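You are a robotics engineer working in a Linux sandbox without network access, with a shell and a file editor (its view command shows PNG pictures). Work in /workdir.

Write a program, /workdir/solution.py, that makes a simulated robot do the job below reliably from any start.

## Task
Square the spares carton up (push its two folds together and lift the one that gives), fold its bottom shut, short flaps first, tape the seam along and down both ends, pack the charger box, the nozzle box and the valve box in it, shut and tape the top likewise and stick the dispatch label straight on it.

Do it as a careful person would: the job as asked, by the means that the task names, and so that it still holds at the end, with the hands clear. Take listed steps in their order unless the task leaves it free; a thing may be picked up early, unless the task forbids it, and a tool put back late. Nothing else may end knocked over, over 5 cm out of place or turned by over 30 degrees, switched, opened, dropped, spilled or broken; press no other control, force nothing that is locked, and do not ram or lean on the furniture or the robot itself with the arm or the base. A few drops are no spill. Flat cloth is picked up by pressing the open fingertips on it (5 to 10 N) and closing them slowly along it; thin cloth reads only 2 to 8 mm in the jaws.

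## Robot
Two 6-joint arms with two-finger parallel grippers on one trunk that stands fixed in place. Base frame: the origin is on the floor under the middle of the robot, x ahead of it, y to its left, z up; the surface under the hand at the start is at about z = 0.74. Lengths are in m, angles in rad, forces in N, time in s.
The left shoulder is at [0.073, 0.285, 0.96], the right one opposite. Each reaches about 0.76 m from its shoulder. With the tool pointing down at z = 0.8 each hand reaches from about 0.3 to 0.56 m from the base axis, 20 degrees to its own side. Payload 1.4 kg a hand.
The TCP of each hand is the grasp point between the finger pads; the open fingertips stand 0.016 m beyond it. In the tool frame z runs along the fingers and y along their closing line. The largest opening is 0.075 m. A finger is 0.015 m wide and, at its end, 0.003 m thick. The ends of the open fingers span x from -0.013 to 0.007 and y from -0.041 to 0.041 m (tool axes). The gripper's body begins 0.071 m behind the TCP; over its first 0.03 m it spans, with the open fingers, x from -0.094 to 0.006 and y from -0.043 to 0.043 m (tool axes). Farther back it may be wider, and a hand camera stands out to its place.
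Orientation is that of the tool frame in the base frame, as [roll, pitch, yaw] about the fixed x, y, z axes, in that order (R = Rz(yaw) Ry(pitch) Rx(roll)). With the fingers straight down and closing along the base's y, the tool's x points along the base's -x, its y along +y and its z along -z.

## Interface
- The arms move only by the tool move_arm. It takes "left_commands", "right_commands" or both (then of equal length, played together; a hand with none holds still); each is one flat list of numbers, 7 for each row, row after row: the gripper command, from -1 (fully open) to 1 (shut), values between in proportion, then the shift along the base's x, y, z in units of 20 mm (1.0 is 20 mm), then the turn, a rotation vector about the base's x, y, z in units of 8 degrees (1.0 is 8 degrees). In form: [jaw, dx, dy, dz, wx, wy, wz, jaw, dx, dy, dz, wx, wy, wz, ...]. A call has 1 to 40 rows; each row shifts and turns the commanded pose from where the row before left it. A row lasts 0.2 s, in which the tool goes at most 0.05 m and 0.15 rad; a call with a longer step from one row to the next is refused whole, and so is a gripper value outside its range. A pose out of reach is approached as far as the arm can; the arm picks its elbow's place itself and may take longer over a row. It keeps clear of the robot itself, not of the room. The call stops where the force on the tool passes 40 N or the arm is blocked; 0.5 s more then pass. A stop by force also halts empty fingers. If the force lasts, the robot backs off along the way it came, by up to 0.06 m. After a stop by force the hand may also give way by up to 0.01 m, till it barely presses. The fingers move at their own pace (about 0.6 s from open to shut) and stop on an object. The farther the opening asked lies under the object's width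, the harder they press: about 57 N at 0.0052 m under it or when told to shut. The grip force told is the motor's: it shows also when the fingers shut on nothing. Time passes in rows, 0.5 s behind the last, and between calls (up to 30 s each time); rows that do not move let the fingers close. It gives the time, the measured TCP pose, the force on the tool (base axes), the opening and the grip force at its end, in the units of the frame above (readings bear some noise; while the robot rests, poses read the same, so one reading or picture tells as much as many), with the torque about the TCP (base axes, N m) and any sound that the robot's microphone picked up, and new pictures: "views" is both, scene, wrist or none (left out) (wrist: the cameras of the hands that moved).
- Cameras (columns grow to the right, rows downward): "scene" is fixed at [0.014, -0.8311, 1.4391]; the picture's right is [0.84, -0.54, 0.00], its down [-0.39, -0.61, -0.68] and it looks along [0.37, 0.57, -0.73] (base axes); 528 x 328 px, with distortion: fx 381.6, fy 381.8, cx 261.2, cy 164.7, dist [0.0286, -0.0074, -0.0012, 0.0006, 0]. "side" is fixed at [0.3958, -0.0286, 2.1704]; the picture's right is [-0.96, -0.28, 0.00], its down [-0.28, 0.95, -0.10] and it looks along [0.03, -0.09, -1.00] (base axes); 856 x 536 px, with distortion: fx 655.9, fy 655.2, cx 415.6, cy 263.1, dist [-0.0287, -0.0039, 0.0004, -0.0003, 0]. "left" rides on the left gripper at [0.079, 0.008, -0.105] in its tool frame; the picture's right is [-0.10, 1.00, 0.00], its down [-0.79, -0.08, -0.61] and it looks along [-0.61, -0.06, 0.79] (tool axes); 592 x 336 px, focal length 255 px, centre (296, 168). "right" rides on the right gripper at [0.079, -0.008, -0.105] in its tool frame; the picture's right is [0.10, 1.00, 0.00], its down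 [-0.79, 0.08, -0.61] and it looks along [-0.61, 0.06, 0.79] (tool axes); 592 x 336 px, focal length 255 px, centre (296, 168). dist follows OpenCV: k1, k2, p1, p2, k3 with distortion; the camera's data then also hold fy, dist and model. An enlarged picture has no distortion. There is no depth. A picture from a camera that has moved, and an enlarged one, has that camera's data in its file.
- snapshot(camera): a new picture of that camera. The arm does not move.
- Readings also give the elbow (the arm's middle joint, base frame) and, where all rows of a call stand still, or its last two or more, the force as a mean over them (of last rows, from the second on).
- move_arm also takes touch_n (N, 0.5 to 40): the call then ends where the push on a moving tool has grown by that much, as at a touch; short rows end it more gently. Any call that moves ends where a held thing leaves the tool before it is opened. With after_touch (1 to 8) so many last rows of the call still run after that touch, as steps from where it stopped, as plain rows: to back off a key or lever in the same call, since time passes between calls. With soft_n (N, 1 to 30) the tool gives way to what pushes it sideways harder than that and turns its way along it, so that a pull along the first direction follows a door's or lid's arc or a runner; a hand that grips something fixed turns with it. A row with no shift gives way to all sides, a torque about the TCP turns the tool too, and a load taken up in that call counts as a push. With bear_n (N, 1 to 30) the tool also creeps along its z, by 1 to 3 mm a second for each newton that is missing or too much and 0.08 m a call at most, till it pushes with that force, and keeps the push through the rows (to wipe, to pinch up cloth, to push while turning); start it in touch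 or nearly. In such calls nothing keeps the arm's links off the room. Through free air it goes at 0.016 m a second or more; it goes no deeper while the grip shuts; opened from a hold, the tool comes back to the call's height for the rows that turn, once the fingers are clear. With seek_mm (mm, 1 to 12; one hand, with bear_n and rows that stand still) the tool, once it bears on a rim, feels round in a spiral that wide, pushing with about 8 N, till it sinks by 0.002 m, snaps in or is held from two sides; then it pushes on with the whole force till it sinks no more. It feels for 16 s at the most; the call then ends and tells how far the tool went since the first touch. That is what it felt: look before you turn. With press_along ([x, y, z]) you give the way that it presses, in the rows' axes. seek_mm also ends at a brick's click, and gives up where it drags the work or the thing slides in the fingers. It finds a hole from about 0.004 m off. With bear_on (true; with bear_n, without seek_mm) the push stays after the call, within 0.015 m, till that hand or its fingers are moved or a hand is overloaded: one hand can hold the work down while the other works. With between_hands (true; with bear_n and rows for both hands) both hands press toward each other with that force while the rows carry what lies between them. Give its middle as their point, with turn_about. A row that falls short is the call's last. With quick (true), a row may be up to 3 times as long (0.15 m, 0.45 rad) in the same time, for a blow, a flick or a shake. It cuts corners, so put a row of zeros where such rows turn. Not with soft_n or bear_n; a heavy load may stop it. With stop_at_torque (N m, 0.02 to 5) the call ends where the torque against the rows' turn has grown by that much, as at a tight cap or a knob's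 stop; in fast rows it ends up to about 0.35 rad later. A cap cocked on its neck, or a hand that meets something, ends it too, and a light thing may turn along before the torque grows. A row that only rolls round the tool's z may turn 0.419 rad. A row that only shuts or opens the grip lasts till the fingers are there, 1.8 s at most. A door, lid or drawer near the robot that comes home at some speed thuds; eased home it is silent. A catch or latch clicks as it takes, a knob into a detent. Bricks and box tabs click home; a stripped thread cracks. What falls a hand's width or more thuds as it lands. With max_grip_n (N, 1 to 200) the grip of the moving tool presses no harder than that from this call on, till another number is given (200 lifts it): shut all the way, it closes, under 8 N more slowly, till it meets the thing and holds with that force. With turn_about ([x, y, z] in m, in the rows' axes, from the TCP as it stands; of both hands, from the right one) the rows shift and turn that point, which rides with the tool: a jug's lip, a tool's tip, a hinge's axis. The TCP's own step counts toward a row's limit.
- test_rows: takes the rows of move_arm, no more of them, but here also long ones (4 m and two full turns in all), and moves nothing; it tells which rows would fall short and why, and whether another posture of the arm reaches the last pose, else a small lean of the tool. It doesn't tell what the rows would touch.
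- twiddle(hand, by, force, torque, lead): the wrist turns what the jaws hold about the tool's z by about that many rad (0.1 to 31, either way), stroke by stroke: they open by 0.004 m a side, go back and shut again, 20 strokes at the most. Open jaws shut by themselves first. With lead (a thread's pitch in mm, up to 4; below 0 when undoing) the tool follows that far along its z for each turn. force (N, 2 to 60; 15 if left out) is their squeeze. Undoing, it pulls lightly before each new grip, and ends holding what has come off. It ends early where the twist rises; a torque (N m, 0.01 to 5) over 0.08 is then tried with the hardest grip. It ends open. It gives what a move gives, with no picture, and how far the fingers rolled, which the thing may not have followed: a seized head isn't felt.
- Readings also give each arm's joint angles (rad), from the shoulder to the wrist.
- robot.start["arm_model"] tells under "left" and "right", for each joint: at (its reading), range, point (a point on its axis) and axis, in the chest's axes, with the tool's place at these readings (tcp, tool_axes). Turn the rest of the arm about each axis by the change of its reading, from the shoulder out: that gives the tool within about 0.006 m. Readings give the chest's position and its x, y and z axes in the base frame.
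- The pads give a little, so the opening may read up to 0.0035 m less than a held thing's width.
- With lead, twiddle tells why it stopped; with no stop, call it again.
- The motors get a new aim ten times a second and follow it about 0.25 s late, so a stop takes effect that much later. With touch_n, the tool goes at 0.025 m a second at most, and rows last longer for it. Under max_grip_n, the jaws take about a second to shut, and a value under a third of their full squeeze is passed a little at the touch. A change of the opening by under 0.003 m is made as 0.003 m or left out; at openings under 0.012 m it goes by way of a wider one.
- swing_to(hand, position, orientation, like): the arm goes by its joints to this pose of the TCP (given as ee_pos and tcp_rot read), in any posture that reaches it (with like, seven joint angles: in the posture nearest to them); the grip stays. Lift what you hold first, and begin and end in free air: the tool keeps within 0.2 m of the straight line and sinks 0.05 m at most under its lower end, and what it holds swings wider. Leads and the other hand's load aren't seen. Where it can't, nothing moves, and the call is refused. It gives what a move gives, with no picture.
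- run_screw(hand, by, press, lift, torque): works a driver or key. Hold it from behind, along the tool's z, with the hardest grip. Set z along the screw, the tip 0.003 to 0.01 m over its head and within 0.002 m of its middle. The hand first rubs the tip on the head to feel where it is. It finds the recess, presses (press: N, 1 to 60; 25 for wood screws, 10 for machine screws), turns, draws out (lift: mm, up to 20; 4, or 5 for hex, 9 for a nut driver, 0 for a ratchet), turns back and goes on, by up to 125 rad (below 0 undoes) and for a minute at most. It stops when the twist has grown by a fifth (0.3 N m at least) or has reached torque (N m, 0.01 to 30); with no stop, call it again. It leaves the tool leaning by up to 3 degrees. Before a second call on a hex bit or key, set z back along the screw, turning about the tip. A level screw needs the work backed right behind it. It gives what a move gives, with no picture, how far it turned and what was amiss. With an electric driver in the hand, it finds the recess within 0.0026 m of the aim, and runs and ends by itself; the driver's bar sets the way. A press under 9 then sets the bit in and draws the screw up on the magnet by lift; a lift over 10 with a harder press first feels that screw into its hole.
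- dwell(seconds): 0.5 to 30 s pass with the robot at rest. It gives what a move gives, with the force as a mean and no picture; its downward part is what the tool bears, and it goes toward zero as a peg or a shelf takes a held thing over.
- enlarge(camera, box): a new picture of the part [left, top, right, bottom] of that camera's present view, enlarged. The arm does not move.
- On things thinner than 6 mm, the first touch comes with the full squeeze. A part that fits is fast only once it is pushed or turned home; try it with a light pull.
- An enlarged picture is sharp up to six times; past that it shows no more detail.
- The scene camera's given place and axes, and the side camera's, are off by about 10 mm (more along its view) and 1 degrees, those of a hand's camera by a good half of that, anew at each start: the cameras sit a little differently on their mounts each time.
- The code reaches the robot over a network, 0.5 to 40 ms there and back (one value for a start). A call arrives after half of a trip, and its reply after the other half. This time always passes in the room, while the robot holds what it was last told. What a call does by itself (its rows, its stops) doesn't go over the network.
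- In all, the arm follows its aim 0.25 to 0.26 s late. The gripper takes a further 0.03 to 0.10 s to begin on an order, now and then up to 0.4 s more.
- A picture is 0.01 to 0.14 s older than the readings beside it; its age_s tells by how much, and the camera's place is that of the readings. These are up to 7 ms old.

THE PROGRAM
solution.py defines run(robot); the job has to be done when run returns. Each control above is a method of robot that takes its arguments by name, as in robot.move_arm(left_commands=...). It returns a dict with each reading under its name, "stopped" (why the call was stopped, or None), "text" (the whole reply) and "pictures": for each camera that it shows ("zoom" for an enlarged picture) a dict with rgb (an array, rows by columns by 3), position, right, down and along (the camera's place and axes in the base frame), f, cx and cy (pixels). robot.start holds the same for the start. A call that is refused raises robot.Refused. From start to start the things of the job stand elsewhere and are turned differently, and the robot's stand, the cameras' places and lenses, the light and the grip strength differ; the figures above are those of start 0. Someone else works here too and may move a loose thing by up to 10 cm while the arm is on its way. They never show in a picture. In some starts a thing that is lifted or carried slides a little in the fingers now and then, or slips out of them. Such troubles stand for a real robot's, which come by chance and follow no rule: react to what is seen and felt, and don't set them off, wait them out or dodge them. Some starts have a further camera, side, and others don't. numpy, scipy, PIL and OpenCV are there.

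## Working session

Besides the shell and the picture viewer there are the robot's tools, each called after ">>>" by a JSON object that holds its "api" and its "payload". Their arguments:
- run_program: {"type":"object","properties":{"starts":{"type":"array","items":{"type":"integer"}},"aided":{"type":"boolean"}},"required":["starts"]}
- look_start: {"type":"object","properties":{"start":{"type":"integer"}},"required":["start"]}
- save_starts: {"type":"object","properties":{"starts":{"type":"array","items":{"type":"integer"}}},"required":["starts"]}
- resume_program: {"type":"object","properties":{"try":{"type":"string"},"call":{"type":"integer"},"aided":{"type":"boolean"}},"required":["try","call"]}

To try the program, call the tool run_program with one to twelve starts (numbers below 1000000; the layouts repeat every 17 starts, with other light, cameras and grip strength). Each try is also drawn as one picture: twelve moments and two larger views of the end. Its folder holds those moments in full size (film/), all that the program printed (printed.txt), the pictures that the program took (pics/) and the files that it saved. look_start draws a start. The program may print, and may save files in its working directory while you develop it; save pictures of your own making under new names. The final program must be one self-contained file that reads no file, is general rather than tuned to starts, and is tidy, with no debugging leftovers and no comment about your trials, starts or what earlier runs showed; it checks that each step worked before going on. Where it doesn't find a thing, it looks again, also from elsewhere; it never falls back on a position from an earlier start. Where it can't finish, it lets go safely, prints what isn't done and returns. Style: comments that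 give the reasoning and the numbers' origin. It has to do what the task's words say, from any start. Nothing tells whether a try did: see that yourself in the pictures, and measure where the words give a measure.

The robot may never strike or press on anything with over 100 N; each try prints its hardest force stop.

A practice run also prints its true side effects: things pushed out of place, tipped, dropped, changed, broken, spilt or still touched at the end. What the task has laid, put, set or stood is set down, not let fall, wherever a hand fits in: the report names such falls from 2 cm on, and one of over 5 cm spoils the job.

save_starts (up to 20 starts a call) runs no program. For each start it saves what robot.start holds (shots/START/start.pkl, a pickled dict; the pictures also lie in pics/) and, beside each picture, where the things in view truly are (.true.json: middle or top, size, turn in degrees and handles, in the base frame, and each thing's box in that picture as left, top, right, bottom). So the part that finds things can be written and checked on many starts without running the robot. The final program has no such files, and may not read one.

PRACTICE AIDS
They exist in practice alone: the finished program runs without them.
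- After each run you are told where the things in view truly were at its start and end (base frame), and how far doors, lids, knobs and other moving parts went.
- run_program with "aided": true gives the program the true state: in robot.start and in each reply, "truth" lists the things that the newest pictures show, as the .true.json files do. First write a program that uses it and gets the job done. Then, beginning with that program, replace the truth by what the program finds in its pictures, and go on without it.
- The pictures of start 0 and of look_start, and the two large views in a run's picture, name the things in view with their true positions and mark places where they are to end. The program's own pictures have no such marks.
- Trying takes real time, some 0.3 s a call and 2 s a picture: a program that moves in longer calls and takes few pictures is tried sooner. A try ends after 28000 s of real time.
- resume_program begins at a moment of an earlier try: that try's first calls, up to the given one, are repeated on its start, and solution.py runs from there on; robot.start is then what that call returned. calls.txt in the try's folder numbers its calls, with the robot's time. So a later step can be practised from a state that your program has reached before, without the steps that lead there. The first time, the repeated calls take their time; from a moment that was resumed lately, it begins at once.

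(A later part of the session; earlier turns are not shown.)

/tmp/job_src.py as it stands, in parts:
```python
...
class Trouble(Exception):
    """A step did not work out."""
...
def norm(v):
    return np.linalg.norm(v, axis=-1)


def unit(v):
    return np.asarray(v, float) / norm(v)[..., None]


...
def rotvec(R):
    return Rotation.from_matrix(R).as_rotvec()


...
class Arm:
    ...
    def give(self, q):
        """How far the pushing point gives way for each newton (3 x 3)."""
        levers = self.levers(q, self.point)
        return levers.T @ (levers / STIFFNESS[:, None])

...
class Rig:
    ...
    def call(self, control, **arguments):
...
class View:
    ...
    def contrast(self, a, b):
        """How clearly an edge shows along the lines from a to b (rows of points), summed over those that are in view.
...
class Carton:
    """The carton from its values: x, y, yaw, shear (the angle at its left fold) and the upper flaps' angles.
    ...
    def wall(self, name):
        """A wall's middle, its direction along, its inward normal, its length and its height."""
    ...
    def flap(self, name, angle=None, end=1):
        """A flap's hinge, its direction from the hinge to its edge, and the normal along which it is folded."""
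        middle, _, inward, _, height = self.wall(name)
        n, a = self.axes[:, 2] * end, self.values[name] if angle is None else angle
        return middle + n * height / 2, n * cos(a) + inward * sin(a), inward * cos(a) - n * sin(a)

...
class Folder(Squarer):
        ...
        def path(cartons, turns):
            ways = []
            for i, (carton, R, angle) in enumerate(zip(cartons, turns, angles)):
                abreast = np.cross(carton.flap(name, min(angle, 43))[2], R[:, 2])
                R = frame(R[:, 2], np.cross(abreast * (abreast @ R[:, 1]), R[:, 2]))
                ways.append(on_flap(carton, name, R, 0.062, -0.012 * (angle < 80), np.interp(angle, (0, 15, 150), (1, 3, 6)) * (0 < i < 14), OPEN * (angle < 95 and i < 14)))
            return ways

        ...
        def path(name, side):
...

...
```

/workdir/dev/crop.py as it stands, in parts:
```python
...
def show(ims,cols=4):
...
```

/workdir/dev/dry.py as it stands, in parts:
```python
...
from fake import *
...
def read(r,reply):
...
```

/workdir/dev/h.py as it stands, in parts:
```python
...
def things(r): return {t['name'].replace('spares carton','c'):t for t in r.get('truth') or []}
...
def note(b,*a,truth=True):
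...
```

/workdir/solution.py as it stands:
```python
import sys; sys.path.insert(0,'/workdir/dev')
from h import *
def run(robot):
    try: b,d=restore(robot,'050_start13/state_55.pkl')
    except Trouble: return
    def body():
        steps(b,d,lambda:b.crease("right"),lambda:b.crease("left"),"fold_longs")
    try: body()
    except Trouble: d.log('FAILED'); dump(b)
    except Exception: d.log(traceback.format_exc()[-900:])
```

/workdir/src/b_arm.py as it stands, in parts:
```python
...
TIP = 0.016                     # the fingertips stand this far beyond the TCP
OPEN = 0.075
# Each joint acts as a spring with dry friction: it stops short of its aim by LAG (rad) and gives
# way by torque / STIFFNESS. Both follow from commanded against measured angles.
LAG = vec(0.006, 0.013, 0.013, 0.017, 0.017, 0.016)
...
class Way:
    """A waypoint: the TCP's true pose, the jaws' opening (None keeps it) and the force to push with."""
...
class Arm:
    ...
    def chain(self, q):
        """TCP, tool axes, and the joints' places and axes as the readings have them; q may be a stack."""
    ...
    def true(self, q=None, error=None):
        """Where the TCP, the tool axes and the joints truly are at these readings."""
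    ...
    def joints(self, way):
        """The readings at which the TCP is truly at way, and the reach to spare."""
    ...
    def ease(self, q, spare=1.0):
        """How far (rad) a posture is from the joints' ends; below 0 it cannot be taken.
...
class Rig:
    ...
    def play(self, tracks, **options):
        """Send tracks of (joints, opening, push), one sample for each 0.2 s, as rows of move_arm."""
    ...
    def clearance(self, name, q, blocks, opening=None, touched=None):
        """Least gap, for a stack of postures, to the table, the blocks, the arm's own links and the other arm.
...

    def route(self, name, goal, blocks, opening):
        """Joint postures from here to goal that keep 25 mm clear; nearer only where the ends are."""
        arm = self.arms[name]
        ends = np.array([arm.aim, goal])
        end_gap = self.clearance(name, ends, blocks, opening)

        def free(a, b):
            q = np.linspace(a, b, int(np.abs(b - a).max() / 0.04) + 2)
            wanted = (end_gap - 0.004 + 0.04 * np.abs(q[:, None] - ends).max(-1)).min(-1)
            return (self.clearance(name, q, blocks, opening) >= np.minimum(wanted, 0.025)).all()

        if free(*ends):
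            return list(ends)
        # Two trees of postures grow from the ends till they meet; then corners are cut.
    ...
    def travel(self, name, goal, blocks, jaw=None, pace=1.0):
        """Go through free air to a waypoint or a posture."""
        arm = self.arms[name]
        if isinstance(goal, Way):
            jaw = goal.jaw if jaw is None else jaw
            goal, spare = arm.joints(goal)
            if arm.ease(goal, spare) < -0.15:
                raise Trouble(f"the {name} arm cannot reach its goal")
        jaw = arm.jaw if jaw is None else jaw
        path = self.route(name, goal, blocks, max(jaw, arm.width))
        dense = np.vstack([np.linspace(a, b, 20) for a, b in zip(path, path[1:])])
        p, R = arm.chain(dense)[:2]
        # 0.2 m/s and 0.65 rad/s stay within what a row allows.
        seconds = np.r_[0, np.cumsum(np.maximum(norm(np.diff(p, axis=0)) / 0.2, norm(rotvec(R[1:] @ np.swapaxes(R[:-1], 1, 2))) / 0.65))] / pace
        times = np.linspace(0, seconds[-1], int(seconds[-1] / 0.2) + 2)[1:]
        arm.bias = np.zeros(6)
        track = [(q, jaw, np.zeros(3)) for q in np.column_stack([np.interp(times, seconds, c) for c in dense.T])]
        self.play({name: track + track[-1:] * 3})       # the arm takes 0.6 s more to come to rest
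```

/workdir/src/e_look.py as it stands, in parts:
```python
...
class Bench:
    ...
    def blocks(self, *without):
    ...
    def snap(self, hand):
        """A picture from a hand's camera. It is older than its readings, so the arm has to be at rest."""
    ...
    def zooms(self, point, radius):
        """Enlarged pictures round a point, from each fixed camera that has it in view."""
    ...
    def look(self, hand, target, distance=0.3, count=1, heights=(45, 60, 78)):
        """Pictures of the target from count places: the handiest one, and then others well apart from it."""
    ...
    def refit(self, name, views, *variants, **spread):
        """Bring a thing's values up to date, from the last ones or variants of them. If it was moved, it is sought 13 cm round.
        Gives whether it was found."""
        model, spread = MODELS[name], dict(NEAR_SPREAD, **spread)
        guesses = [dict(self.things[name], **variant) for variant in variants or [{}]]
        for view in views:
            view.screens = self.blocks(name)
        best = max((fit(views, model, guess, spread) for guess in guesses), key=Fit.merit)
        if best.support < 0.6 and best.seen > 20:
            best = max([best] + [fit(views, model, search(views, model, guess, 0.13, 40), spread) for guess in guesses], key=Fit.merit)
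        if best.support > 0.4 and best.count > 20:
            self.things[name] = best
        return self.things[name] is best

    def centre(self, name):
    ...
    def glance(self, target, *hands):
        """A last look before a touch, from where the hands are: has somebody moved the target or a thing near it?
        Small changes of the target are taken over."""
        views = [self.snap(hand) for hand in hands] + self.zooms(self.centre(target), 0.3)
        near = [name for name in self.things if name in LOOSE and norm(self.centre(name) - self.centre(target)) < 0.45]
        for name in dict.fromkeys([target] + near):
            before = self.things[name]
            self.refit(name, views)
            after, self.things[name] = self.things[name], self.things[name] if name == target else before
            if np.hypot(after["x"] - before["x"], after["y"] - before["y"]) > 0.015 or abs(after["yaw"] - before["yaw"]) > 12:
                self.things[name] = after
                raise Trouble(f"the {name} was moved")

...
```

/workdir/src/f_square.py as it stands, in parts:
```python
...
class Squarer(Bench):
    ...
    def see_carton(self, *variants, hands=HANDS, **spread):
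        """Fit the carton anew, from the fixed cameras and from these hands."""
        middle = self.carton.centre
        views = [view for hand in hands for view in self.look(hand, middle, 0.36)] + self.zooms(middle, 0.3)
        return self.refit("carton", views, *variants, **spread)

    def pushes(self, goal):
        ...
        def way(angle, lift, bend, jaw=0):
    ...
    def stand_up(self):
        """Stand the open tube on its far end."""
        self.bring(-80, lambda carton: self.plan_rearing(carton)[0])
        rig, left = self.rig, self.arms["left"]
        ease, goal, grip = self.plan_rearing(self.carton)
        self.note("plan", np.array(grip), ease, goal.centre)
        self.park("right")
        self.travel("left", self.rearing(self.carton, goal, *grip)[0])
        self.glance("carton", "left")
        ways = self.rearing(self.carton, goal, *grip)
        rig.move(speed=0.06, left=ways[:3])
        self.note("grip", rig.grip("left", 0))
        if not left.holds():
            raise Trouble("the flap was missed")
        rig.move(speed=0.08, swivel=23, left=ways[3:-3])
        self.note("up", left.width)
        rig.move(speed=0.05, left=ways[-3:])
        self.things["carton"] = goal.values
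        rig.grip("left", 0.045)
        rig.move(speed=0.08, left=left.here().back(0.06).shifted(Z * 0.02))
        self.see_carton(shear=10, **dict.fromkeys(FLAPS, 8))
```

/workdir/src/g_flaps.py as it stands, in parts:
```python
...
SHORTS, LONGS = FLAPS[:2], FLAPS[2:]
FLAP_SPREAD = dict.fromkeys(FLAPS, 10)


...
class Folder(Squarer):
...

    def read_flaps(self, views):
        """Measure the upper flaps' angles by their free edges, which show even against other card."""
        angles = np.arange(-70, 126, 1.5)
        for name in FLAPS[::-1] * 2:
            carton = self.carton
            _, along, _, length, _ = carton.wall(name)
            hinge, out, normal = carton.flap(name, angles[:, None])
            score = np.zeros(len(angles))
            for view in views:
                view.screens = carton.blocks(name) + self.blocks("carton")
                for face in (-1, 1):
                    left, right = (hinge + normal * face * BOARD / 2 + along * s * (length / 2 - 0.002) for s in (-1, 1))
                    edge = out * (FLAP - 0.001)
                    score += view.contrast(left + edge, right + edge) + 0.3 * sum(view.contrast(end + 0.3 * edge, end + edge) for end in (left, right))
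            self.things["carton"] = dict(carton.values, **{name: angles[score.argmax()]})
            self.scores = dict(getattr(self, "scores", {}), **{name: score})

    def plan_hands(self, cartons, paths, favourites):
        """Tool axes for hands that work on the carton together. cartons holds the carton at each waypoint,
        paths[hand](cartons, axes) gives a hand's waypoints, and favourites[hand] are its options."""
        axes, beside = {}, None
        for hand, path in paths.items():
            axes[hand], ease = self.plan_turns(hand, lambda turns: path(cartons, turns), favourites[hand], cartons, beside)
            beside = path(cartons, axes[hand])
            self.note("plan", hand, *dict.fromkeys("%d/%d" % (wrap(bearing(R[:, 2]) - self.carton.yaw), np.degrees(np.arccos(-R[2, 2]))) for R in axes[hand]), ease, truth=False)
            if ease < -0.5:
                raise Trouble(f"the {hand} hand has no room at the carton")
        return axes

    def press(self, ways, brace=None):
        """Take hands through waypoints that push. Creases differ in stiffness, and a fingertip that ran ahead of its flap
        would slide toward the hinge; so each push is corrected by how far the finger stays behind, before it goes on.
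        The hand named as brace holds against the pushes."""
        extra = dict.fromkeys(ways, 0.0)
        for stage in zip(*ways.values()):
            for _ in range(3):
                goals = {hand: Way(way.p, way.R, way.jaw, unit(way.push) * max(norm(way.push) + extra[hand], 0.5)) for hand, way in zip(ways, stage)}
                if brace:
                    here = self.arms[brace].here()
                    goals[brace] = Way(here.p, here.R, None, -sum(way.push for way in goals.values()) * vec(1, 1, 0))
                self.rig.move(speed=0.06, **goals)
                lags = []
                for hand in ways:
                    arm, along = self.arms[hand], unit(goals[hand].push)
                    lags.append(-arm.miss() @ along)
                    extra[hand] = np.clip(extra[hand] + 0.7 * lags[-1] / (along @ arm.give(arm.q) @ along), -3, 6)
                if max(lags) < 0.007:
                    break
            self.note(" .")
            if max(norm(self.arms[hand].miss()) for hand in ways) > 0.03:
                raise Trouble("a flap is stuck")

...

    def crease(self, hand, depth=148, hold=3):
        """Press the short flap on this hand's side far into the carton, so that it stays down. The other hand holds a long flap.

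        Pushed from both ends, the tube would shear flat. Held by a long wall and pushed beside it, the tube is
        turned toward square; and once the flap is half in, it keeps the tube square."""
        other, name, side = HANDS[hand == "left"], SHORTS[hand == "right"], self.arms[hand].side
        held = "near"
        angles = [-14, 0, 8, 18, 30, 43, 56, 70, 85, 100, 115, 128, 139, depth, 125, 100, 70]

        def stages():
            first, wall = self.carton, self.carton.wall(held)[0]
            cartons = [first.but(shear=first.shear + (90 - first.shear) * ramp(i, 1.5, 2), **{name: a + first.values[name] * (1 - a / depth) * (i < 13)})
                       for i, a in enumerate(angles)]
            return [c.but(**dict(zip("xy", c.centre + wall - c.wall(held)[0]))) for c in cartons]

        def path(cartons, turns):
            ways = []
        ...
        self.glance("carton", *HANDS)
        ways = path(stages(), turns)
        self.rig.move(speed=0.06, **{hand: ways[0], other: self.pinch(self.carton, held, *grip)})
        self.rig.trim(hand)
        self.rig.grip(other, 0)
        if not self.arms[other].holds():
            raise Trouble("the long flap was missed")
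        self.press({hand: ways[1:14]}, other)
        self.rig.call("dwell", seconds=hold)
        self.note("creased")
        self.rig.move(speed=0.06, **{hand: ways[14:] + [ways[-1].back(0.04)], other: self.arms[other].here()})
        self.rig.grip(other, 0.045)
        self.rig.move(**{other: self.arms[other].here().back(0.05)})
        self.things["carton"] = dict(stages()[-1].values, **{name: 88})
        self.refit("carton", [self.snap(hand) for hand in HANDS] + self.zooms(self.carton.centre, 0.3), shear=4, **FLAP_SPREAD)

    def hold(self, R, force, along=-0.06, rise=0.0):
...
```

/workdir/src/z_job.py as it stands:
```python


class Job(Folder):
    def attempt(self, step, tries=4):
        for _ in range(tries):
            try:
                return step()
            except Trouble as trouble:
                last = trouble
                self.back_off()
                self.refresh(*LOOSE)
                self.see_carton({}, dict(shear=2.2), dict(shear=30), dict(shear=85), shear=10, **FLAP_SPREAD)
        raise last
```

```bash
cd /workdir; python - <<'E'
s=open('src/g_flaps.py').read()
a=s.index('    def read_flaps'); b=s.index('    def plan_hands')
s=s[:a]+s[b:]
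s=s.replace("FLAP_SPREAD = dict.fromkeys(FLAPS, 10)\n","")
s=s.replace('''        extra = dict.fromkeys(ways, 0.0)
''','''        extra, shift = dict.fromkeys(ways, 0.0), dict.fromkeys(ways, np.zeros(3))
''')
s=s.replace("goals = {hand: Way(way.p, way.R, way.jaw,","goals = {hand: Way(way.p + shift[hand], way.R, way.jaw,")
s=s.replace('''                lags = []
                for hand in ways:
                    arm, along = self.arms[hand], unit(goals[hand].push)
                    lags.append(-arm.miss() @ along)
                    extra[hand] = np.clip(extra[hand] + 0.7 * lags[-1] / (along @ arm.give(arm.q) @ along), -3, 6)
                if max(lags) < 0.007:
                    break
            self.note(" .")
            if max(norm(self.arms[hand].miss()) for hand in ways) > 0.03:
''','''                misses = {hand: self.arms[hand].miss() + shift[hand] for hand in ways}
                for hand, miss in misses.items():
                    arm, along = self.arms[hand], unit(goals[hand].push)
                    extra[hand] = np.clip(extra[hand] - 0.7 * miss @ along / (along @ arm.give(arm.q) @ along), -3, 5)
                    shift[hand] = np.clip(shift[hand] - 0.5 * (miss - along * (miss @ along)), -0.012, 0.012)
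                if max(map(norm, misses.values())) < 0.009:
                    break
            self.note(" .")
            if max(map(norm, misses.values())) > 0.022:
''')
s=s.replace("def crease(self, hand, depth=148, hold=3):","def crease(self, hand):")
s=s.replace('''        held = "near"
        angles = [-14, 0, 8, 18, 30, 43, 56, 70, 85, 100, 115, 128, 139, depth, 125, 100, 70]
''','''        held, depth = "near", 156 + 6 * (self.carton.values[name] > 60)
        angles = [-20, -3, 8, 18, 30, 43, 56, 70, 85, 100, 116, 132, 145, depth, 125, 100, 70]
''')
s=s.replace('''        self.rig.call("dwell", seconds=hold)
''','')
s=s.replace('''        self.refit("carton", [self.snap(hand) for hand in HANDS] + self.zooms(self.carton.centre, 0.3), shear=4, **FLAP_SPREAD)
''','''        self.see_carton(hands=[])
''')
open('src/g_flaps.py','w').write(s)

s=open('src/e_look.py').read()
s=s.replace('''        if best.support > 0.4 and best.count > 20:
            self.things[name] = best
        return self.things[name] is best
''','''        if name == "carton" and best["rests"] != "lying":
            best = fit(views, model, self.read_flaps(views, best), dict(spread, shear=5 * (best["rests"] == "flaps")))
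        if best.support > 0.4 and best.count > 20:
            self.things[name] = best
        return self.things[name] is best

    def read_flaps(self, views, values):
        """The carton's values with its upper flaps' angles measured by their free edges, which show even against other card."""
        angles = np.arange(-70, 126, 1.5)
        for name in FLAPS[::-1]:
            carton = Carton(values)
            _, along, _, length, _ = carton.wall(name)
            hinge, out, normal = carton.flap(name, angles[:, None])
            score, edge = np.zeros(len(angles)), out * (FLAP - 0.001)
            for view in views:
                screens, view.screens = view.screens, view.screens + carton.blocks(name)
                for face in (-1, 1):
                    ends = [hinge + normal * face * BOARD / 2 + along * s * (length / 2 - 0.002) for s in (-1, 1)]
                    score += view.contrast(ends[0] + edge, ends[1] + edge) + 0.3 * sum(view.contrast(end + 0.3 * edge, end + edge) for end in ends)
                view.screens = screens
            if score.max() > 10:        # a flap that is hidden keeps its last value
                values = dict(values, **{name: angles[score.argmax()]})
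        return values
''')
open('src/e_look.py','w').write(s)
s=open('src/f_square.py').read()
s=s.replace('''        """Fit the carton anew, from the fixed cameras and from these hands."""
        middle = self.carton.centre
        views = [view for hand in hands for view in self.look(hand, middle, 0.36)] + self.zooms(middle, 0.3)
        return self.refit("carton", views, *variants, **spread)
''','''        """Fit the carton anew from all cameras; these hands go where they see it well, and if need be both do."""
        middle = self.carton.centre
        for hands, count in ((hands, 1), (HANDS, 3)):
            views = [view for hand in hands for view in self.look(hand, middle, 0.36, count)]
            if self.refit("carton", views + [self.snap(hand) for hand in HANDS if hand not in hands] + self.zooms(middle, 0.3), *variants, **spread):
                return
        raise Trouble("the carton is not as it should be")
''')
s=s.replace("self.see_carton(shear=10, **dict.fromkeys(FLAPS, 8))","self.see_carton(shear=10)")
open('src/f_square.py','w').write(s)
s=open('src/z_job.py').read()
s=s.replace(", **FLAP_SPREAD","")
open('src/z_job.py','w').write(s)
E
dev/R 056_start13/state_146 'b.things["carton"]["right end"]=81; steps(b,d,lambda:b.crease("right"),"fold_longs")'; python dev/dry.py | grep -E 'plan|pinch|trou|Err|line'
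```

```text
[146 0s] plan right -180/7 0.635 |  |
[146 0s] pinch near [-0.06, 40, -1] 1.0 |  |
[168 0s] plan left 8/52 8/58 0.79 |  |
[168 0s] plan right 125/42 0.909 |  |
```

>>> {"api": "resume_program", "payload": {"try": "056_start13", "call": 146, "aided": true}}

```text
start 13: the program ran to its end; ended at 232 s after 76 calls; force stops 0; side effects: spares carton front bottom is still touched; picture: runs/057_start13/film.png
truly, at the start (base frame, m): spares carton middle [0.416, -0.183, 0.742], turned -78.0 degrees; charger box middle [0.542, 0.272, 0.76], turned 33.0 degrees; spares carton inside top [0.373, -0.193, 0.828], turned -78.0 degrees; nozzle box middle [0.34, 0.076, 0.756], turned -5.0 degrees; valve box middle [0.349, 0.194, 0.758], turned 171.0 degrees; dispatch label middle [0.598, 0.122, 0.815], turned -84.0 degrees; spares carton left bottom flap middle [0.321, -0.168, 0.749], turned to 0.0 degrees (shut 90.0, open 0.0); spares carton front bottom flap middle [0.325, -0.203, 0.742], turned to 0.0 degrees (shut 90.0, open 0.0); spares carton left wall middle [0.409, -0.149, 0.749], turned to 2.0 degrees (shut 90.0, open 0.0); spares carton left top flap middle [0.497, -0.13, 0.749], turned to 0.0 degrees (shut 90.0, open 0.0); spares carton back bottom flap middle [0.36, -0.369, 0.752], turned to 0.0 degrees (shut 90.0, open 0.0); spares carton front top flap middle [0.508, -0.164, 0.742], turned to 0.0 degrees (shut 90.0, open 0.0); spares carton back wall middle [0.452, -0.349, 0.752], turned to 178.0 degrees (shut 90.0, open 0.0); spares carton right bottom flap middle [0.371, -0.403, 0.745], turned to -0.0 degrees (shut 90.0, open 0.0); spares carton right wall middle [0.459, -0.384, 0.745], turned to 2.0 degrees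 (shut 90.0, open 0.0); spares carton back top flap middle [0.543, -0.33, 0.752], turned to 0.0 degrees (shut 90.0, open 0.0)
truly, at the end (base frame, m): spares carton middle [0.345, -0.199, 0.909], turned -68.0 degrees; charger box middle [0.542, 0.272, 0.76], turned 33.0 degrees; spares carton inside top [0.432, -0.163, 0.935], turned -68.0 degrees; nozzle box middle [0.34, 0.076, 0.756], turned -5.0 degrees; valve box middle [0.349, 0.194, 0.758], turned 171.0 degrees; dispatch label middle [0.598, 0.122, 0.815], turned -84.0 degrees; spares carton front bottom flap middle [0.364, -0.192, 1.001], turned to 0.1 degrees (shut 90.0, open 0.0); spares carton left bottom flap middle [0.403, -0.094, 0.937], turned to 90.4 degrees (shut 90.0, open 0.0); spares carton right bottom flap middle [0.466, -0.238, 0.939], turned to 87.2 degrees (shut 90.0, open 0.0); spares carton back bottom flap middle [0.532, -0.129, 0.962], turned to -13.1 degrees (shut 90.0, open 0.0); spares carton left wall middle [0.379, -0.057, 0.891], turned to 87.8 degrees (shut 90.0, open 0.0); spares carton back wall middle [0.505, -0.14, 0.873], turned to 92.2 degrees (shut 90.0, open 0.0); spares carton right wall middle [0.472, -0.283, 0.891], turned to 87.8 degrees (shut 90.0, open 0.0); spares carton front top flap middle [0.328, -0.207, 0.818], turned to 0.7 degrees (shut 90.0, open 0.0); spares carton back top flap middle [0.485, -0.149, 0.782], turned to 2.4 degrees (shut 90.0, open 0.0); spares carton right top flap middle [0.454, -0.29, 0.803], turned to 0.3 degrees (shut 90.0, open 0.0)
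truly, parts that move: spares carton left bottom flap turns from 90 (shut) to 0 (open) degrees: 0 at the start, 0 to 154.6 on the way, 90.4 at the end; spares carton front bottom flap turns from 90 (shut) to 0 (open) degrees: 0 at the start, -0.4 to 1 on the way, 0.1 at the end; spares carton left wall turns from 90 (shut) to 0 (open) degrees: 2 at the start, 2 to 92.1 on the way, 87.8 at the end; spares carton left top flap turns from 90 (shut) to 0 (open) degrees: 0 at the start, 0 to 1.2 on the way, 1.2 at the end; spares carton back bottom flap turns from 90 (shut) to 0 (open) degrees: 0 at the start, -13.2 to 0 on the way, -13.1 at the end; spares carton front top flap turns from 90 (shut) to 0 (open) degrees: 0 at the start, -0.5 to 2 on the way, 0.7 at the end; spares carton back wall turns from 90 (shut) to 0 (open) degrees: 178 at the start, 87.9 to 178 on the way, 92.2 at the end; spares carton right bottom flap turns from 90 (shut) to 0 (open) degrees: -0 at the start, -0 to 155.6 on the way, 87.2 at the end
```

```bash
cd /workdir; dev/M
```

```text
== 057_start13
[146 166s] plan right -180/7 0.635 | |
[146 166s] pinch near [-0.06, 40, -1] 1.0 | |
[153 180s] glance carton 88 80 near 0 far -10 x 0.378 y -0.179 yaw -66 shear 93 (0.71 291) | sh 92 b 90,81,1,-10 0.306,-0.219 yaw -65
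. sh 91 b 90,81,-0,-10 0.306,-0.219 yaw -66 | l [-1 0 1] [0 0 0] r [-4 -1 1] [0 0 -2]
. sh 91 b 90,81,-0,-10 0.306,-0.219 yaw -66 | l [-1 0 1] [0 0 0] r [-3 0 -1] [0 0 -2]
. sh 91 b 90,81,-0,-10 0.306,-0.219 yaw -66 | l [-1 0 1] [0 0 0] r [-4 -1 -2] [0 0 -3]
. sh 91 b 90,85,-0,-10 0.306,-0.219 yaw -66 | l [-1 0 1] [0 0 0] r [-4 -1 0] [0 0 -3]
. sh 91 b 90,93,-0,-10 0.306,-0.219 yaw -66 | l [-1 0 1] [0 0 0] r [-4 -2 -1] [0 0 -3]
. sh 91 b 90,100,-0,-10 0.307,-0.219 yaw -66 | l [-1 0 1] [0 1 0] r [-3 -2 0] [1 0 -3]
. sh 91 b 90,108,-0,-10 0.307,-0.219 yaw -66 | l [-1 0 1] [0 1 0] r [-3 -4 2] [1 -1 -4]
. sh 91 b 90,119,-0,-10 0.308,-0.217 yaw -66 | l [0 1 1] [-1 1 0] r [-5 -7 1] [1 -1 -4]
. sh 89 b 90,123,-0,-10 0.309,-0.217 yaw -66 | l [0 2 1] [-1 1 0] r [-1 -7 4] [1 -1 -5]
. sh 89 b 90,132,-0,-10 0.309,-0.217 yaw -66 | l [0 2 1] [-1 2 0] r [2 -7 5] [1 -1 -5]
. sh 88 b 90,140,-0,-10 0.309,-0.217 yaw -66 | l [0 2 1] [-1 2 0] r [4 -7 5] [1 -2 -4]
. sh 88 b 90,147,-0,-10 0.309,-0.217 yaw -66 | l [0 2 1] [-1 2 -1] r [5 -5 5] [1 -2 -4]
. sh 88 b 90,156,-0,-10 0.309,-0.217 yaw -67 | l [0 2 1] [-1 2 -1] r [7 -6 7] [1 -2 -4]
[183 195s] creased | sh 88 b 90,156,-0,-10 0.309,-0.217 yaw -67 | l [0 2 1] [-1 2 -1] r [7 -6 7] [1 -2 -4]
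[190 201s] see_carton carton 89 88 near -1 far -12 x 0.385 y -0.187 yaw -67 shear 89 (0.56 234) | sh 88 b 90,87,-0,-10 0.308,-0.217 yaw -67
[190 201s] DONE 
[190 201s] plan left 8/52 8/58 0.778 | |
[190 201s] plan right 125/42 0.79 | |
[197 214s] glance carton NOT FOUND | sh 88 b 90,87,-0,-12 wall(0.328,-0.208,0.900) yaw -67 tilt 98
. sh 88 b 90,87,-0,-13 0.312,-0.209 yaw -69 tilt 91 | l [-6 -3 -12] [0 1 2] r [6 0 2] [-1 -1 2]
. sh 88 b 90,87,0,-13 wall(0.313,-0.209,0.880) yaw -69 tilt 91 | l [-5 -2 -20] [-2 2 3] r [2 1 0] [-1 -1 2]
. sh 88 b 90,87,1.0,-13 wall(0.320,-0.206,0.888) yaw -69 tilt 94 | l [-7 -4 -20] [-2 2 3] r [4 2 0] [-1 -2 3]
. sh 88 b 90,87,1.0,-13 wall(0.328,-0.203,0.897) yaw -69 tilt 97 | l [-8 -1 -19] [-1 1 2] r [5 1 0] [-1 -1 1]
. sh 88 b 90,87,1.0,-13 wall(0.337,-0.200,0.906) yaw -69 tilt 101 | l [-10 0 -27] [-2 3 3] r [5 1 0] [-1 -1 2]
. sh 88 b 90,87,0,-13 wall(0.345,-0.199,0.909) yaw -68 tilt 102 | l [-9 6 -31] [-2 2 2] r [-5 -1 -7] [0 -1 2]
[222 232s] trouble: a flap is stuck ['fold_longs:1621', 'press:1538']
[222 232s] FAILED
[222 232s] cpu 7
```

```bash
cd /workdir; ls runs/057_start13/pics | grep png | tail -14 | tr '\n' ' '; python - <<'E'
import sys; sys.path.insert(0,'dev')
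from crop import *
fs=sorted(glob.glob('runs/057_start13/pics/*.png')); fs=[f for f in fs if 'zoom' in f or 'left' in f or 'right' in f][-4:]
show([cv2.resize(cv2.imread(f),(600,360)) for f in fs],2)
E
```

```text
217_left.png 218_right.png 219_zoom.png 220_zoom.png 225_left.png 226_right.png 227_zoom.png 228_zoom.png 235_side.png 238_side.png 242_side.png 246_side.png 250_side.png 255_side.png 
```

View /workdir/pics/a.png

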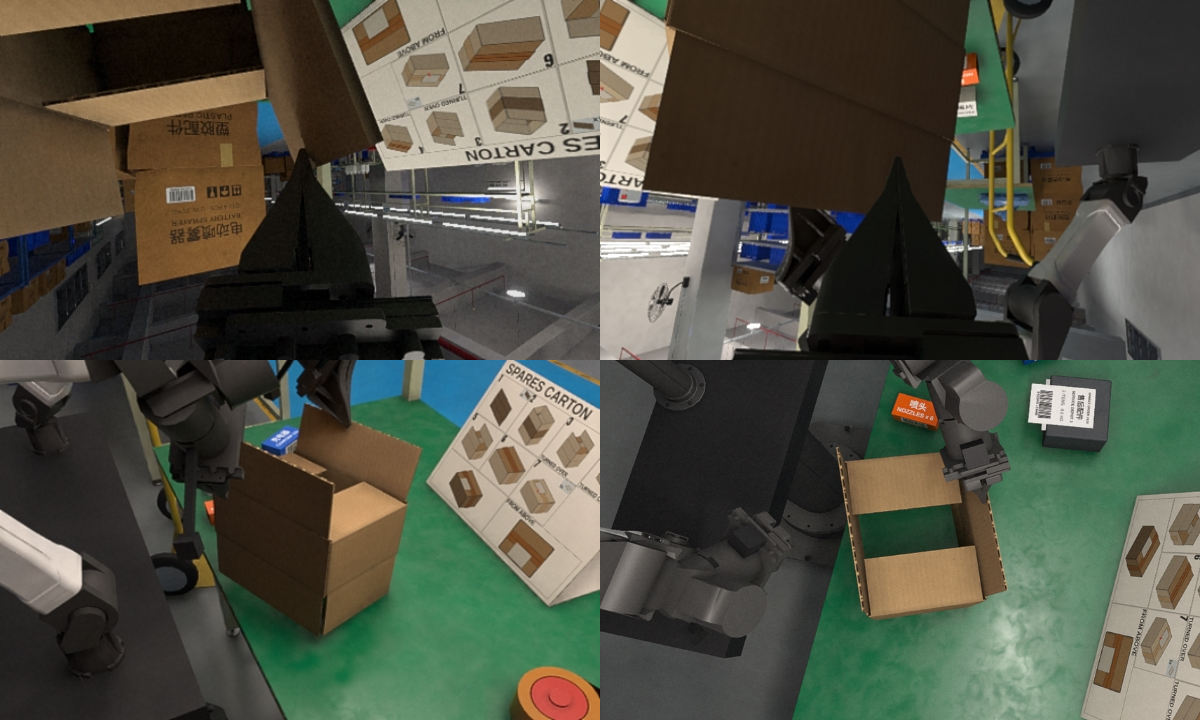

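```bash
cd /workdir; python - <<'E'
s=open('src/b_arm.py').read()
s=s.replace('''    def route(self, name, goal, blocks, opening):
        """Joint postures from here to goal that keep 25 mm clear; nearer only where the ends are."""
        arm = self.arms[name]
        ends = np.array([arm.aim, goal])
        end_gap = self.clearance(name, ends, blocks, opening)
''','''    def way_out(self, name, q, blocks, opening):
        """A posture with more room that can be reached from q by a short straight shift which comes no nearer to anything."""
        arm = self.arms[name]
        gap, (p, R, _) = self.clearance(name, q, blocks, opening), arm.true(q)
        if gap > MARGIN:
            return q
        shifts = [0.06 * unit(d) for d in [-R[:, 2], *(np.array(list(np.ndindex(3, 3, 3))) - 1)] if d.any()]
        ends, spare = map(np.array, zip(*[arm.joints(Way(p + shift, R)) for shift in shifts]))
        lines = np.linspace(q, ends, 9)[1:]
        gaps = self.clearance(name, lines, blocks, opening)
        merit = np.minimum(gaps, MARGIN + 0.004) + 2 * np.minimum(np.minimum.accumulate(gaps) - gap, 0) - 0.0005 * np.arange(8)[:, None]
        merit = np.where(arm.ease(lines) >= min(arm.ease(q), 0.05), merit, -1) - (spare < 0)
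        return lines[np.unravel_index(merit.argmax(), merit.shape)] if merit.max() > gap else q

    def route(self, name, ends, blocks, opening):
        """Joint postures from one end to the other that keep the margin; nearer only where the ends are."""
        arm = self.arms[name]
        end_gap = self.clearance(name, ends, blocks, opening)
''')
s=s.replace("np.minimum(wanted, 0.025)","np.minimum(wanted, MARGIN)").replace("0.04 * np.abs(q[:, None] - ends)","0.06 * np.abs(q[:, None] - ends)")
s=s.replace("OPEN = 0.075\n","OPEN = 0.075\nMARGIN = 0.03                   # free moves keep this far from everything; the tool strays by half as much\n")
a=s.index("        path = self.route(name, goal, blocks, max(jaw, arm.width))")
s=s[:a]+'''        opening = max(jaw, arm.width)
        ends = np.array([self.way_out(name, q, blocks, opening) for q in (arm.aim, goal)])
        track = []
        # 0.2 m/s and 0.65 rad/s stay within what a row allows; near things it goes at under half of that.
        # The arm trails its command, so it waits at each corner, and takes 0.6 s to come to rest at the end.
        for path, share, rest in (([arm.aim, ends[0]], 0.45, 1), (self.route(name, ends, blocks, opening), pace, 2), ([ends[1], goal], 0.45, 3)):
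            dense = np.vstack([np.linspace(a, b, 20) for a, b in zip(path, path[1:])])
            p, R = arm.chain(dense)[:2]
            seconds = np.r_[0, np.cumsum(np.maximum(norm(np.diff(p, axis=0)) / 0.2, norm(rotvec(R[1:] @ np.swapaxes(R[:-1], 1, 2))) / 0.65))] / share
            times = np.linspace(0, seconds[-1], int(seconds[-1] / 0.2) + 2)[1:]
            if seconds[-1] > 1e-6:
                track += list(np.column_stack([np.interp(times, seconds, c) for c in dense.T])) + [path[-1]] * rest
        arm.bias = np.zeros(6)
        self.play({name: [(q, jaw, np.zeros(3)) for q in track + [goal]]})
'''
open('src/b_arm.py','w').write(s)
s=open('src/e_look.py').read()
s=s.replace('''            self.refit(name, views)
            after,''','''            if not self.refit(name, views) and name == target:
                raise Trouble(f"the {name} is not where it was")
            after,''')
open('src/e_look.py','w').write(s)
E
dev/R 057_start13/state_190 'steps(b,d,"fold_longs")'; time python dev/dry.py | grep -E 'plan|pinch|trou|Err|line|sim'
```

```text
[190 0s] plan left 8/52 8/58 0.778 |  |
[190 0s] plan right 125/42 0.79 |  |
sim 29
real	0m1.514s
user	0m1.417s
sys	0m0.071s
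```

>>> {"api": "resume_program", "payload": {"try": "057_start13", "call": 190, "aided": true}}

```text
start 13: the program ran to its end; ended at 242 s after 41 calls; force stops 0; side effects: spares carton back bottom is still touched; spares carton front bottom is still touched; picture: runs/058_start13/film.png
truly, at the start (base frame, m): spares carton middle [0.416, -0.183, 0.742], turned -78.0 degrees; charger box middle [0.542, 0.272, 0.76], turned 33.0 degrees; spares carton inside top [0.373, -0.193, 0.828], turned -78.0 degrees; nozzle box middle [0.34, 0.076, 0.756], turned -5.0 degrees; valve box middle [0.349, 0.194, 0.758], turned 171.0 degrees; dispatch label middle [0.598, 0.122, 0.815], turned -84.0 degrees; spares carton left bottom flap middle [0.321, -0.168, 0.749], turned to 0.0 degrees (shut 90.0, open 0.0); spares carton front bottom flap middle [0.325, -0.203, 0.742], turned to 0.0 degrees (shut 90.0, open 0.0); spares carton left wall middle [0.409, -0.149, 0.749], turned to 2.0 degrees (shut 90.0, open 0.0); spares carton left top flap middle [0.497, -0.13, 0.749], turned to 0.0 degrees (shut 90.0, open 0.0); spares carton back bottom flap middle [0.36, -0.369, 0.752], turned to 0.0 degrees (shut 90.0, open 0.0); spares carton front top flap middle [0.508, -0.164, 0.742], turned to 0.0 degrees (shut 90.0, open 0.0); spares carton back wall middle [0.452, -0.349, 0.752], turned to 178.0 degrees (shut 90.0, open 0.0); spares carton right bottom flap middle [0.371, -0.403, 0.745], turned to -0.0 degrees (shut 90.0, open 0.0); spares carton right wall middle [0.459, -0.384, 0.745], turned to 2.0 degrees (shut 90.0, open 0.0); spares carton back top flap middle [0.543, -0.33, 0.752], turned to 0.0 degrees (shut 90.0, open 0.0)
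truly, at the end (base frame, m): spares carton middle [0.318, -0.225, 0.876], turned -61.0 degrees; charger box middle [0.542, 0.272, 0.76], turned 33.0 degrees; spares carton inside top [0.393, -0.182, 0.921], turned -61.0 degrees; nozzle box middle [0.34, 0.076, 0.756], turned -5.0 degrees; valve box middle [0.349, 0.194, 0.758], turned 171.0 degrees; dispatch label middle [0.598, 0.122, 0.815], turned -84.0 degrees; spares carton left bottom flap middle [0.355, -0.114, 0.923], turned to 90.3 degrees (shut 90.0, open 0.0); spares carton back bottom flap middle [0.432, -0.162, 0.927], turned to 90.3 degrees (shut 90.0, open 0.0); spares carton left wall middle [0.334, -0.076, 0.876], turned to 89.4 degrees (shut 90.0, open 0.0); spares carton front bottom flap middle [0.355, -0.204, 0.934], turned to 80.4 degrees (shut 90.0, open 0.0); spares carton back wall middle [0.47, -0.141, 0.876], turned to 90.6 degrees (shut 90.0, open 0.0); spares carton right bottom flap middle [0.433, -0.251, 0.923], turned to 90.0 degrees (shut 90.0, open 0.0); spares carton left top flap middle [0.335, -0.077, 0.786], turned to 1.2 degrees (shut 90.0, open 0.0); spares carton right wall middle [0.454, -0.289, 0.876], turned to 89.4 degrees (shut 90.0, open 0.0); spares carton back top flap middle [0.472, -0.139, 0.783], turned to -3.3 degrees (shut 90.0, open 0.0); spares carton front top flap middle [0.322, -0.222, 0.783], turned to 5.8 degrees (shut 90.0, open 0.0)
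truly, parts that move: spares carton left bottom flap turns from 90 (shut) to 0 (open) degrees: 0 at the start, 0 to 90.5 on the way, 90.3 at the end; spares carton front bottom flap turns from 90 (shut) to 0 (open) degrees: 0 at the start, -0.4 to 84 on the way, 80.4 at the end; spares carton left wall turns from 90 (shut) to 0 (open) degrees: 2 at the start, 2 to 92.1 on the way, 89.4 at the end; spares carton left top flap turns from 90 (shut) to 0 (open) degrees: 0 at the start, 0 to 1.2 on the way, 1.2 at the end; spares carton back bottom flap turns from 90 (shut) to 0 (open) degrees: 0 at the start, -9.6 to 90.3 on the way, 90.3 at the end; spares carton front top flap turns from 90 (shut) to 0 (open) degrees: 0 at the start, -0.3 to 5.8 on the way, 5.8 at the end; spares carton back wall turns from 90 (shut) to 0 (open) degrees: 178 at the start, 87.9 to 178 on the way, 90.6 at the end; spares carton right bottom flap turns from 90 (shut) to 0 (open) degrees: -0 at the start, -0 to 155.6 on the way, 90 at the end
```

```bash
cd /workdir; dev/M; sed -n '/^def gunR/,/^def [a-z]*long/p' dev/rig2.py | head -70
```

```text
== 058_start13
[190 201s] plan left 8/52 8/58 0.778 | |
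[190 201s] plan right 125/42 0.79 | |
[197 217s] glance carton 89 88 near -1 far -12 x 0.384 y -0.186 yaw -66 shear 88 (0.63 277) | sh 88 b 90,87,-0,-10 0.308,-0.217 yaw -67
. sh 88 b 90,87,1.4,-8.7 0.306,-0.218 yaw -66 | l [-3 -1 -6] [-2 1 1] r [3 -1 -3] [0 0 2]
. sh 88 b 90,87,5.8,-2.1 0.305,-0.218 yaw -66 | l [-4 -2 -8] [-3 0 1] r [-2 0 -5] [1 0 1]
. sh 88 b 90,87,10,13 0.309,-0.217 yaw -67 | l [-7 -6 -12] [-3 1 1] r [-2 0 -6] [3 1 1]
. sh 88 b 90,87,12,19 0.324,-0.220 yaw -60 | l [4 5 -9] [-4 -1 0] r [-4 -3 -9] [3 1 1]
. sh 89 b 90,87,26,32 0.325,-0.220 yaw -61 | l [4 12 -14] [-5 -3 -2] r [-9 -7 -18] [5 2 0]
. sh 89 b 90,88,37,61 0.326,-0.220 yaw -61 | l [-8 4 -21] [-3 0 -1] r [-11 -5 -14] [3 1 0]
. sh 89 b 90,88,45,64 0.326,-0.220 yaw -61 | l [1 1 -11] [-3 2 -1] r [-14 8 -10] [3 -2 -3]
. sh 89 b 90,89,57,79 0.326,-0.220 yaw -61 | l [-3 4 -14] [-2 1 -1] r [-19 12 -11] [2 -3 -6]
. sh 89 b 90,90,76,90 0.326,-0.220 yaw -61 | l [-1 2 -11] [-2 3 -1] r [-25 14 -12] [1 -4 -7]
[231 242s] held | sh 89 b 90,90,80,90 t 1.2,-,5.8,-3.3 0.318,-0.225 yaw -61 | l [14 12 -4] [-2 -1 -10]
[231 242s] DONE fold_longs
[231 242s] cpu 3
def gunR(lead,lean):
    """gun axes (f,l,axis) for travel direction lead (horizontal); lean 0: points down, 90: points against the travel"""
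    lead=unit(lead); f=-Z*np.cos(D(lean))-lead*np.sin(D(lean)); l=lead*np.cos(D(lean))-Z*np.sin(D(lean))
    return np.column_stack([f,l,np.cross(f,l)])
def guntool(g,roller,G):
    gp,T=g.mem['grip']; return (np.asarray(roller)+G@(gp-ROLLER),G@T)
def gunnow(g):
    gp,T=g.mem['grip']; p,R=g.true('right'); G=R@T.T; return p+G@(ROLLER-gp),G
def pickgun(g,beta=25,f0=-0.058):
    h='right'
    t=g.things()['red tape gun']; a=D(t['yaw']); f=A(np.cos(a),np.sin(a),0); l=np.cross(-Z,f); c=np.array(t['centre'])
    G=np.column_stack([f,l,-Z]); gp=A(f0,0.0175,0.004); b=D(beta); T=frame(A(np.sin(b),0,np.cos(b)),x=-X)
    g.mem['grip']=(gp,T); p=c+G@gp; R=G@T; g.mem['gunhome']=(p,R)
    g.move(right=(p-R[:,2]*0.1,R,-0.5),joint=True,v=0.2)
    g.move(right=(p-R[:,2]*0.03,R)); g.move(right=(p,R),v=0.05)
    g.move(right=(p,R,1),hold=5)
    g.load[h]=(0.55,T.T@(A(0.015,0,0)-gp))
    g.move(right=(p+Z*0.12,R),v=0.08)
def pickrev(g,c,yaw,beta=15,f0=-0.048,turn=15):
    h='right'
    def GG(a): f=A(np.cos(D(a)),np.sin(D(a)),0); return np.column_stack([f,np.cross(-Z,f),-Z])
    gp=A(f0,0.0175,0.002); b=D(beta); T=frame(A(np.sin(b),0,np.cos(b)),x=X)
    g.mem['grip']=(gp,T); p=np.array(c)+GG(yaw)@gp; R=GG(yaw+turn)@T; g.mem['gunhome']=(p,R)
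    g.move(right=(p-R[:,2]*0.1,R,-0.7,np.zeros(3)),joint=True,v=0.2,quiet=True)
    g.move(right=(p-R[:,2]*0.03,R),quiet=True); g.move(right=(p,R),v=0.05)
    g.move(right=(p,R,1),hold=5)
    g.load[h]=(0.55,T.T@(A(0.015,0,0)-gp)); g.fpt[h]=T.T@(ROLLER-gp)
    g.move(right=(p+Z*0.12,R),v=0.08)
def gshow(g,tag=''):
    r,G=gunnow(g); t=g.things().get('red tape gun')
    g.log(tag,'roller',r,'axis',G[:,2],'lean %.0f'%np.degrees(np.arctan2(-G[2,1],-G[2,0])),'F',np.round(g.r['right_ft_force']).astype(int),'w%.1f'%(g.r['right_gripper_width']*1e3),'' if t is None else ('dtruth',np.round((np.array(t['centre'])-(r-G@ROLLER))*1e3)))
def lead_of(gam): return A(np.cos(D(gam)),np.sin(D(gam)),0)
PALM={'left':(60,-1,20),'right':(45,1,12)}
def palm(h,C,gam,t,half=0.1235,F=0,jaw=-1):
    inw,side,n0=PALM[h]; lead=lead_of(gam); w=np.cross(lead,Z); i=lead if h=='right' else -lead
    n=D(n0+t); z=i*np.sin(D(inw))+(w*np.cos(n)-Z*np.sin(n))*np.cos(D(inw)); R=frame(z,x=i*side)
    edge=(0.007 if side>0 else -0.013)
    return (*tipose(C-i*half-R[:,0]*edge,R),jaw,i*F)
def cstate(g,tag=''):
    g.call('snapshot',camera='side'); g.truth(tag)
def body(yaw,t):
    u=A(np.cos(D(yaw)),np.sin(D(yaw)),0); w=np.cross(Z,u)
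    return rot(-u,D(t))@np.column_stack([u,w,Z])
def flapgrip(s,al,side=-1,depth=0.019,half=0.1375):
    z=A(np.sin(D(al)),np.cos(D(al)),0); x=side*A(np.cos(D(al)),-np.sin(D(al)),0)
    return A(s,-half+depth,0.087),frame(z,x=x)
def standup(g,c0,y0,c1,y1,s=-0.04,al=58,t0=12,shots=False,up=0.1375,dn=0.1375):
    gp,T=flapgrip(s,al,half=up)
    def pose(t,lift=0.0):
        f=t/90; B=body(y0+(y1-y0)*f,t); hh=0.74+dn*np.sin(D(t))+0.0885*np.cos(D(t))+lift
        c=np.r_[np.array(c0[:2])*(1-f)+np.array(c1[:2])*f,hh]
        return c+B@gp,body(y0+(y1-y0)*f,t0+t*(90-t0)/90)@T
    p,R=pose(0); w=body(y0,0)[:,1]
    g.move(left=(p-w*0.06+Z*0.06,R,-1),joint=True,v=0.2,quiet=True)
    g.move(left=(p-w*0.06,R),quiet=True); g.move(left=(p,R),v=0.06)
    if shots: g.shot('pre',p)
    g.move(left=(p,R,1),hold=4)
    g.move(left=[pose(t,0.015) for t in range(5,46,10)],v=0.08,w=0.4)
    if shots: g.shot('45',p)
    g.move(left=[pose(t,0.015) for t in range(50,91,10)],v=0.08,w=0.4)
    if shots: g.shot('90',p)
    p,R=pose(90); g.move(left=(p,R),v=0.04)
    g.move(left=(p,R,-0.2),hold=3); g.move(left=(p+Z*0.02-R[:,2]*0.06,R),v=0.08)
def axes(yaw):
    u=A(np.cos(D(yaw)),np.sin(D(yaw)),0); return u,np.cross(Z,u)
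def foldR(h,yaw,lean=30,fwd=10):
    u,w=axes(yaw); i=u if h=='left' else -u
    return frame(-Z+i*np.tan(D(lean))+w*np.tan(D(fwd)),x=-i)
def shortpt(h,c,yaw,hz,phi,r,dw=0,off=0.008):
    u,w=axes(yaw); i=u if h=='left' else -u; a=D(phi)
```

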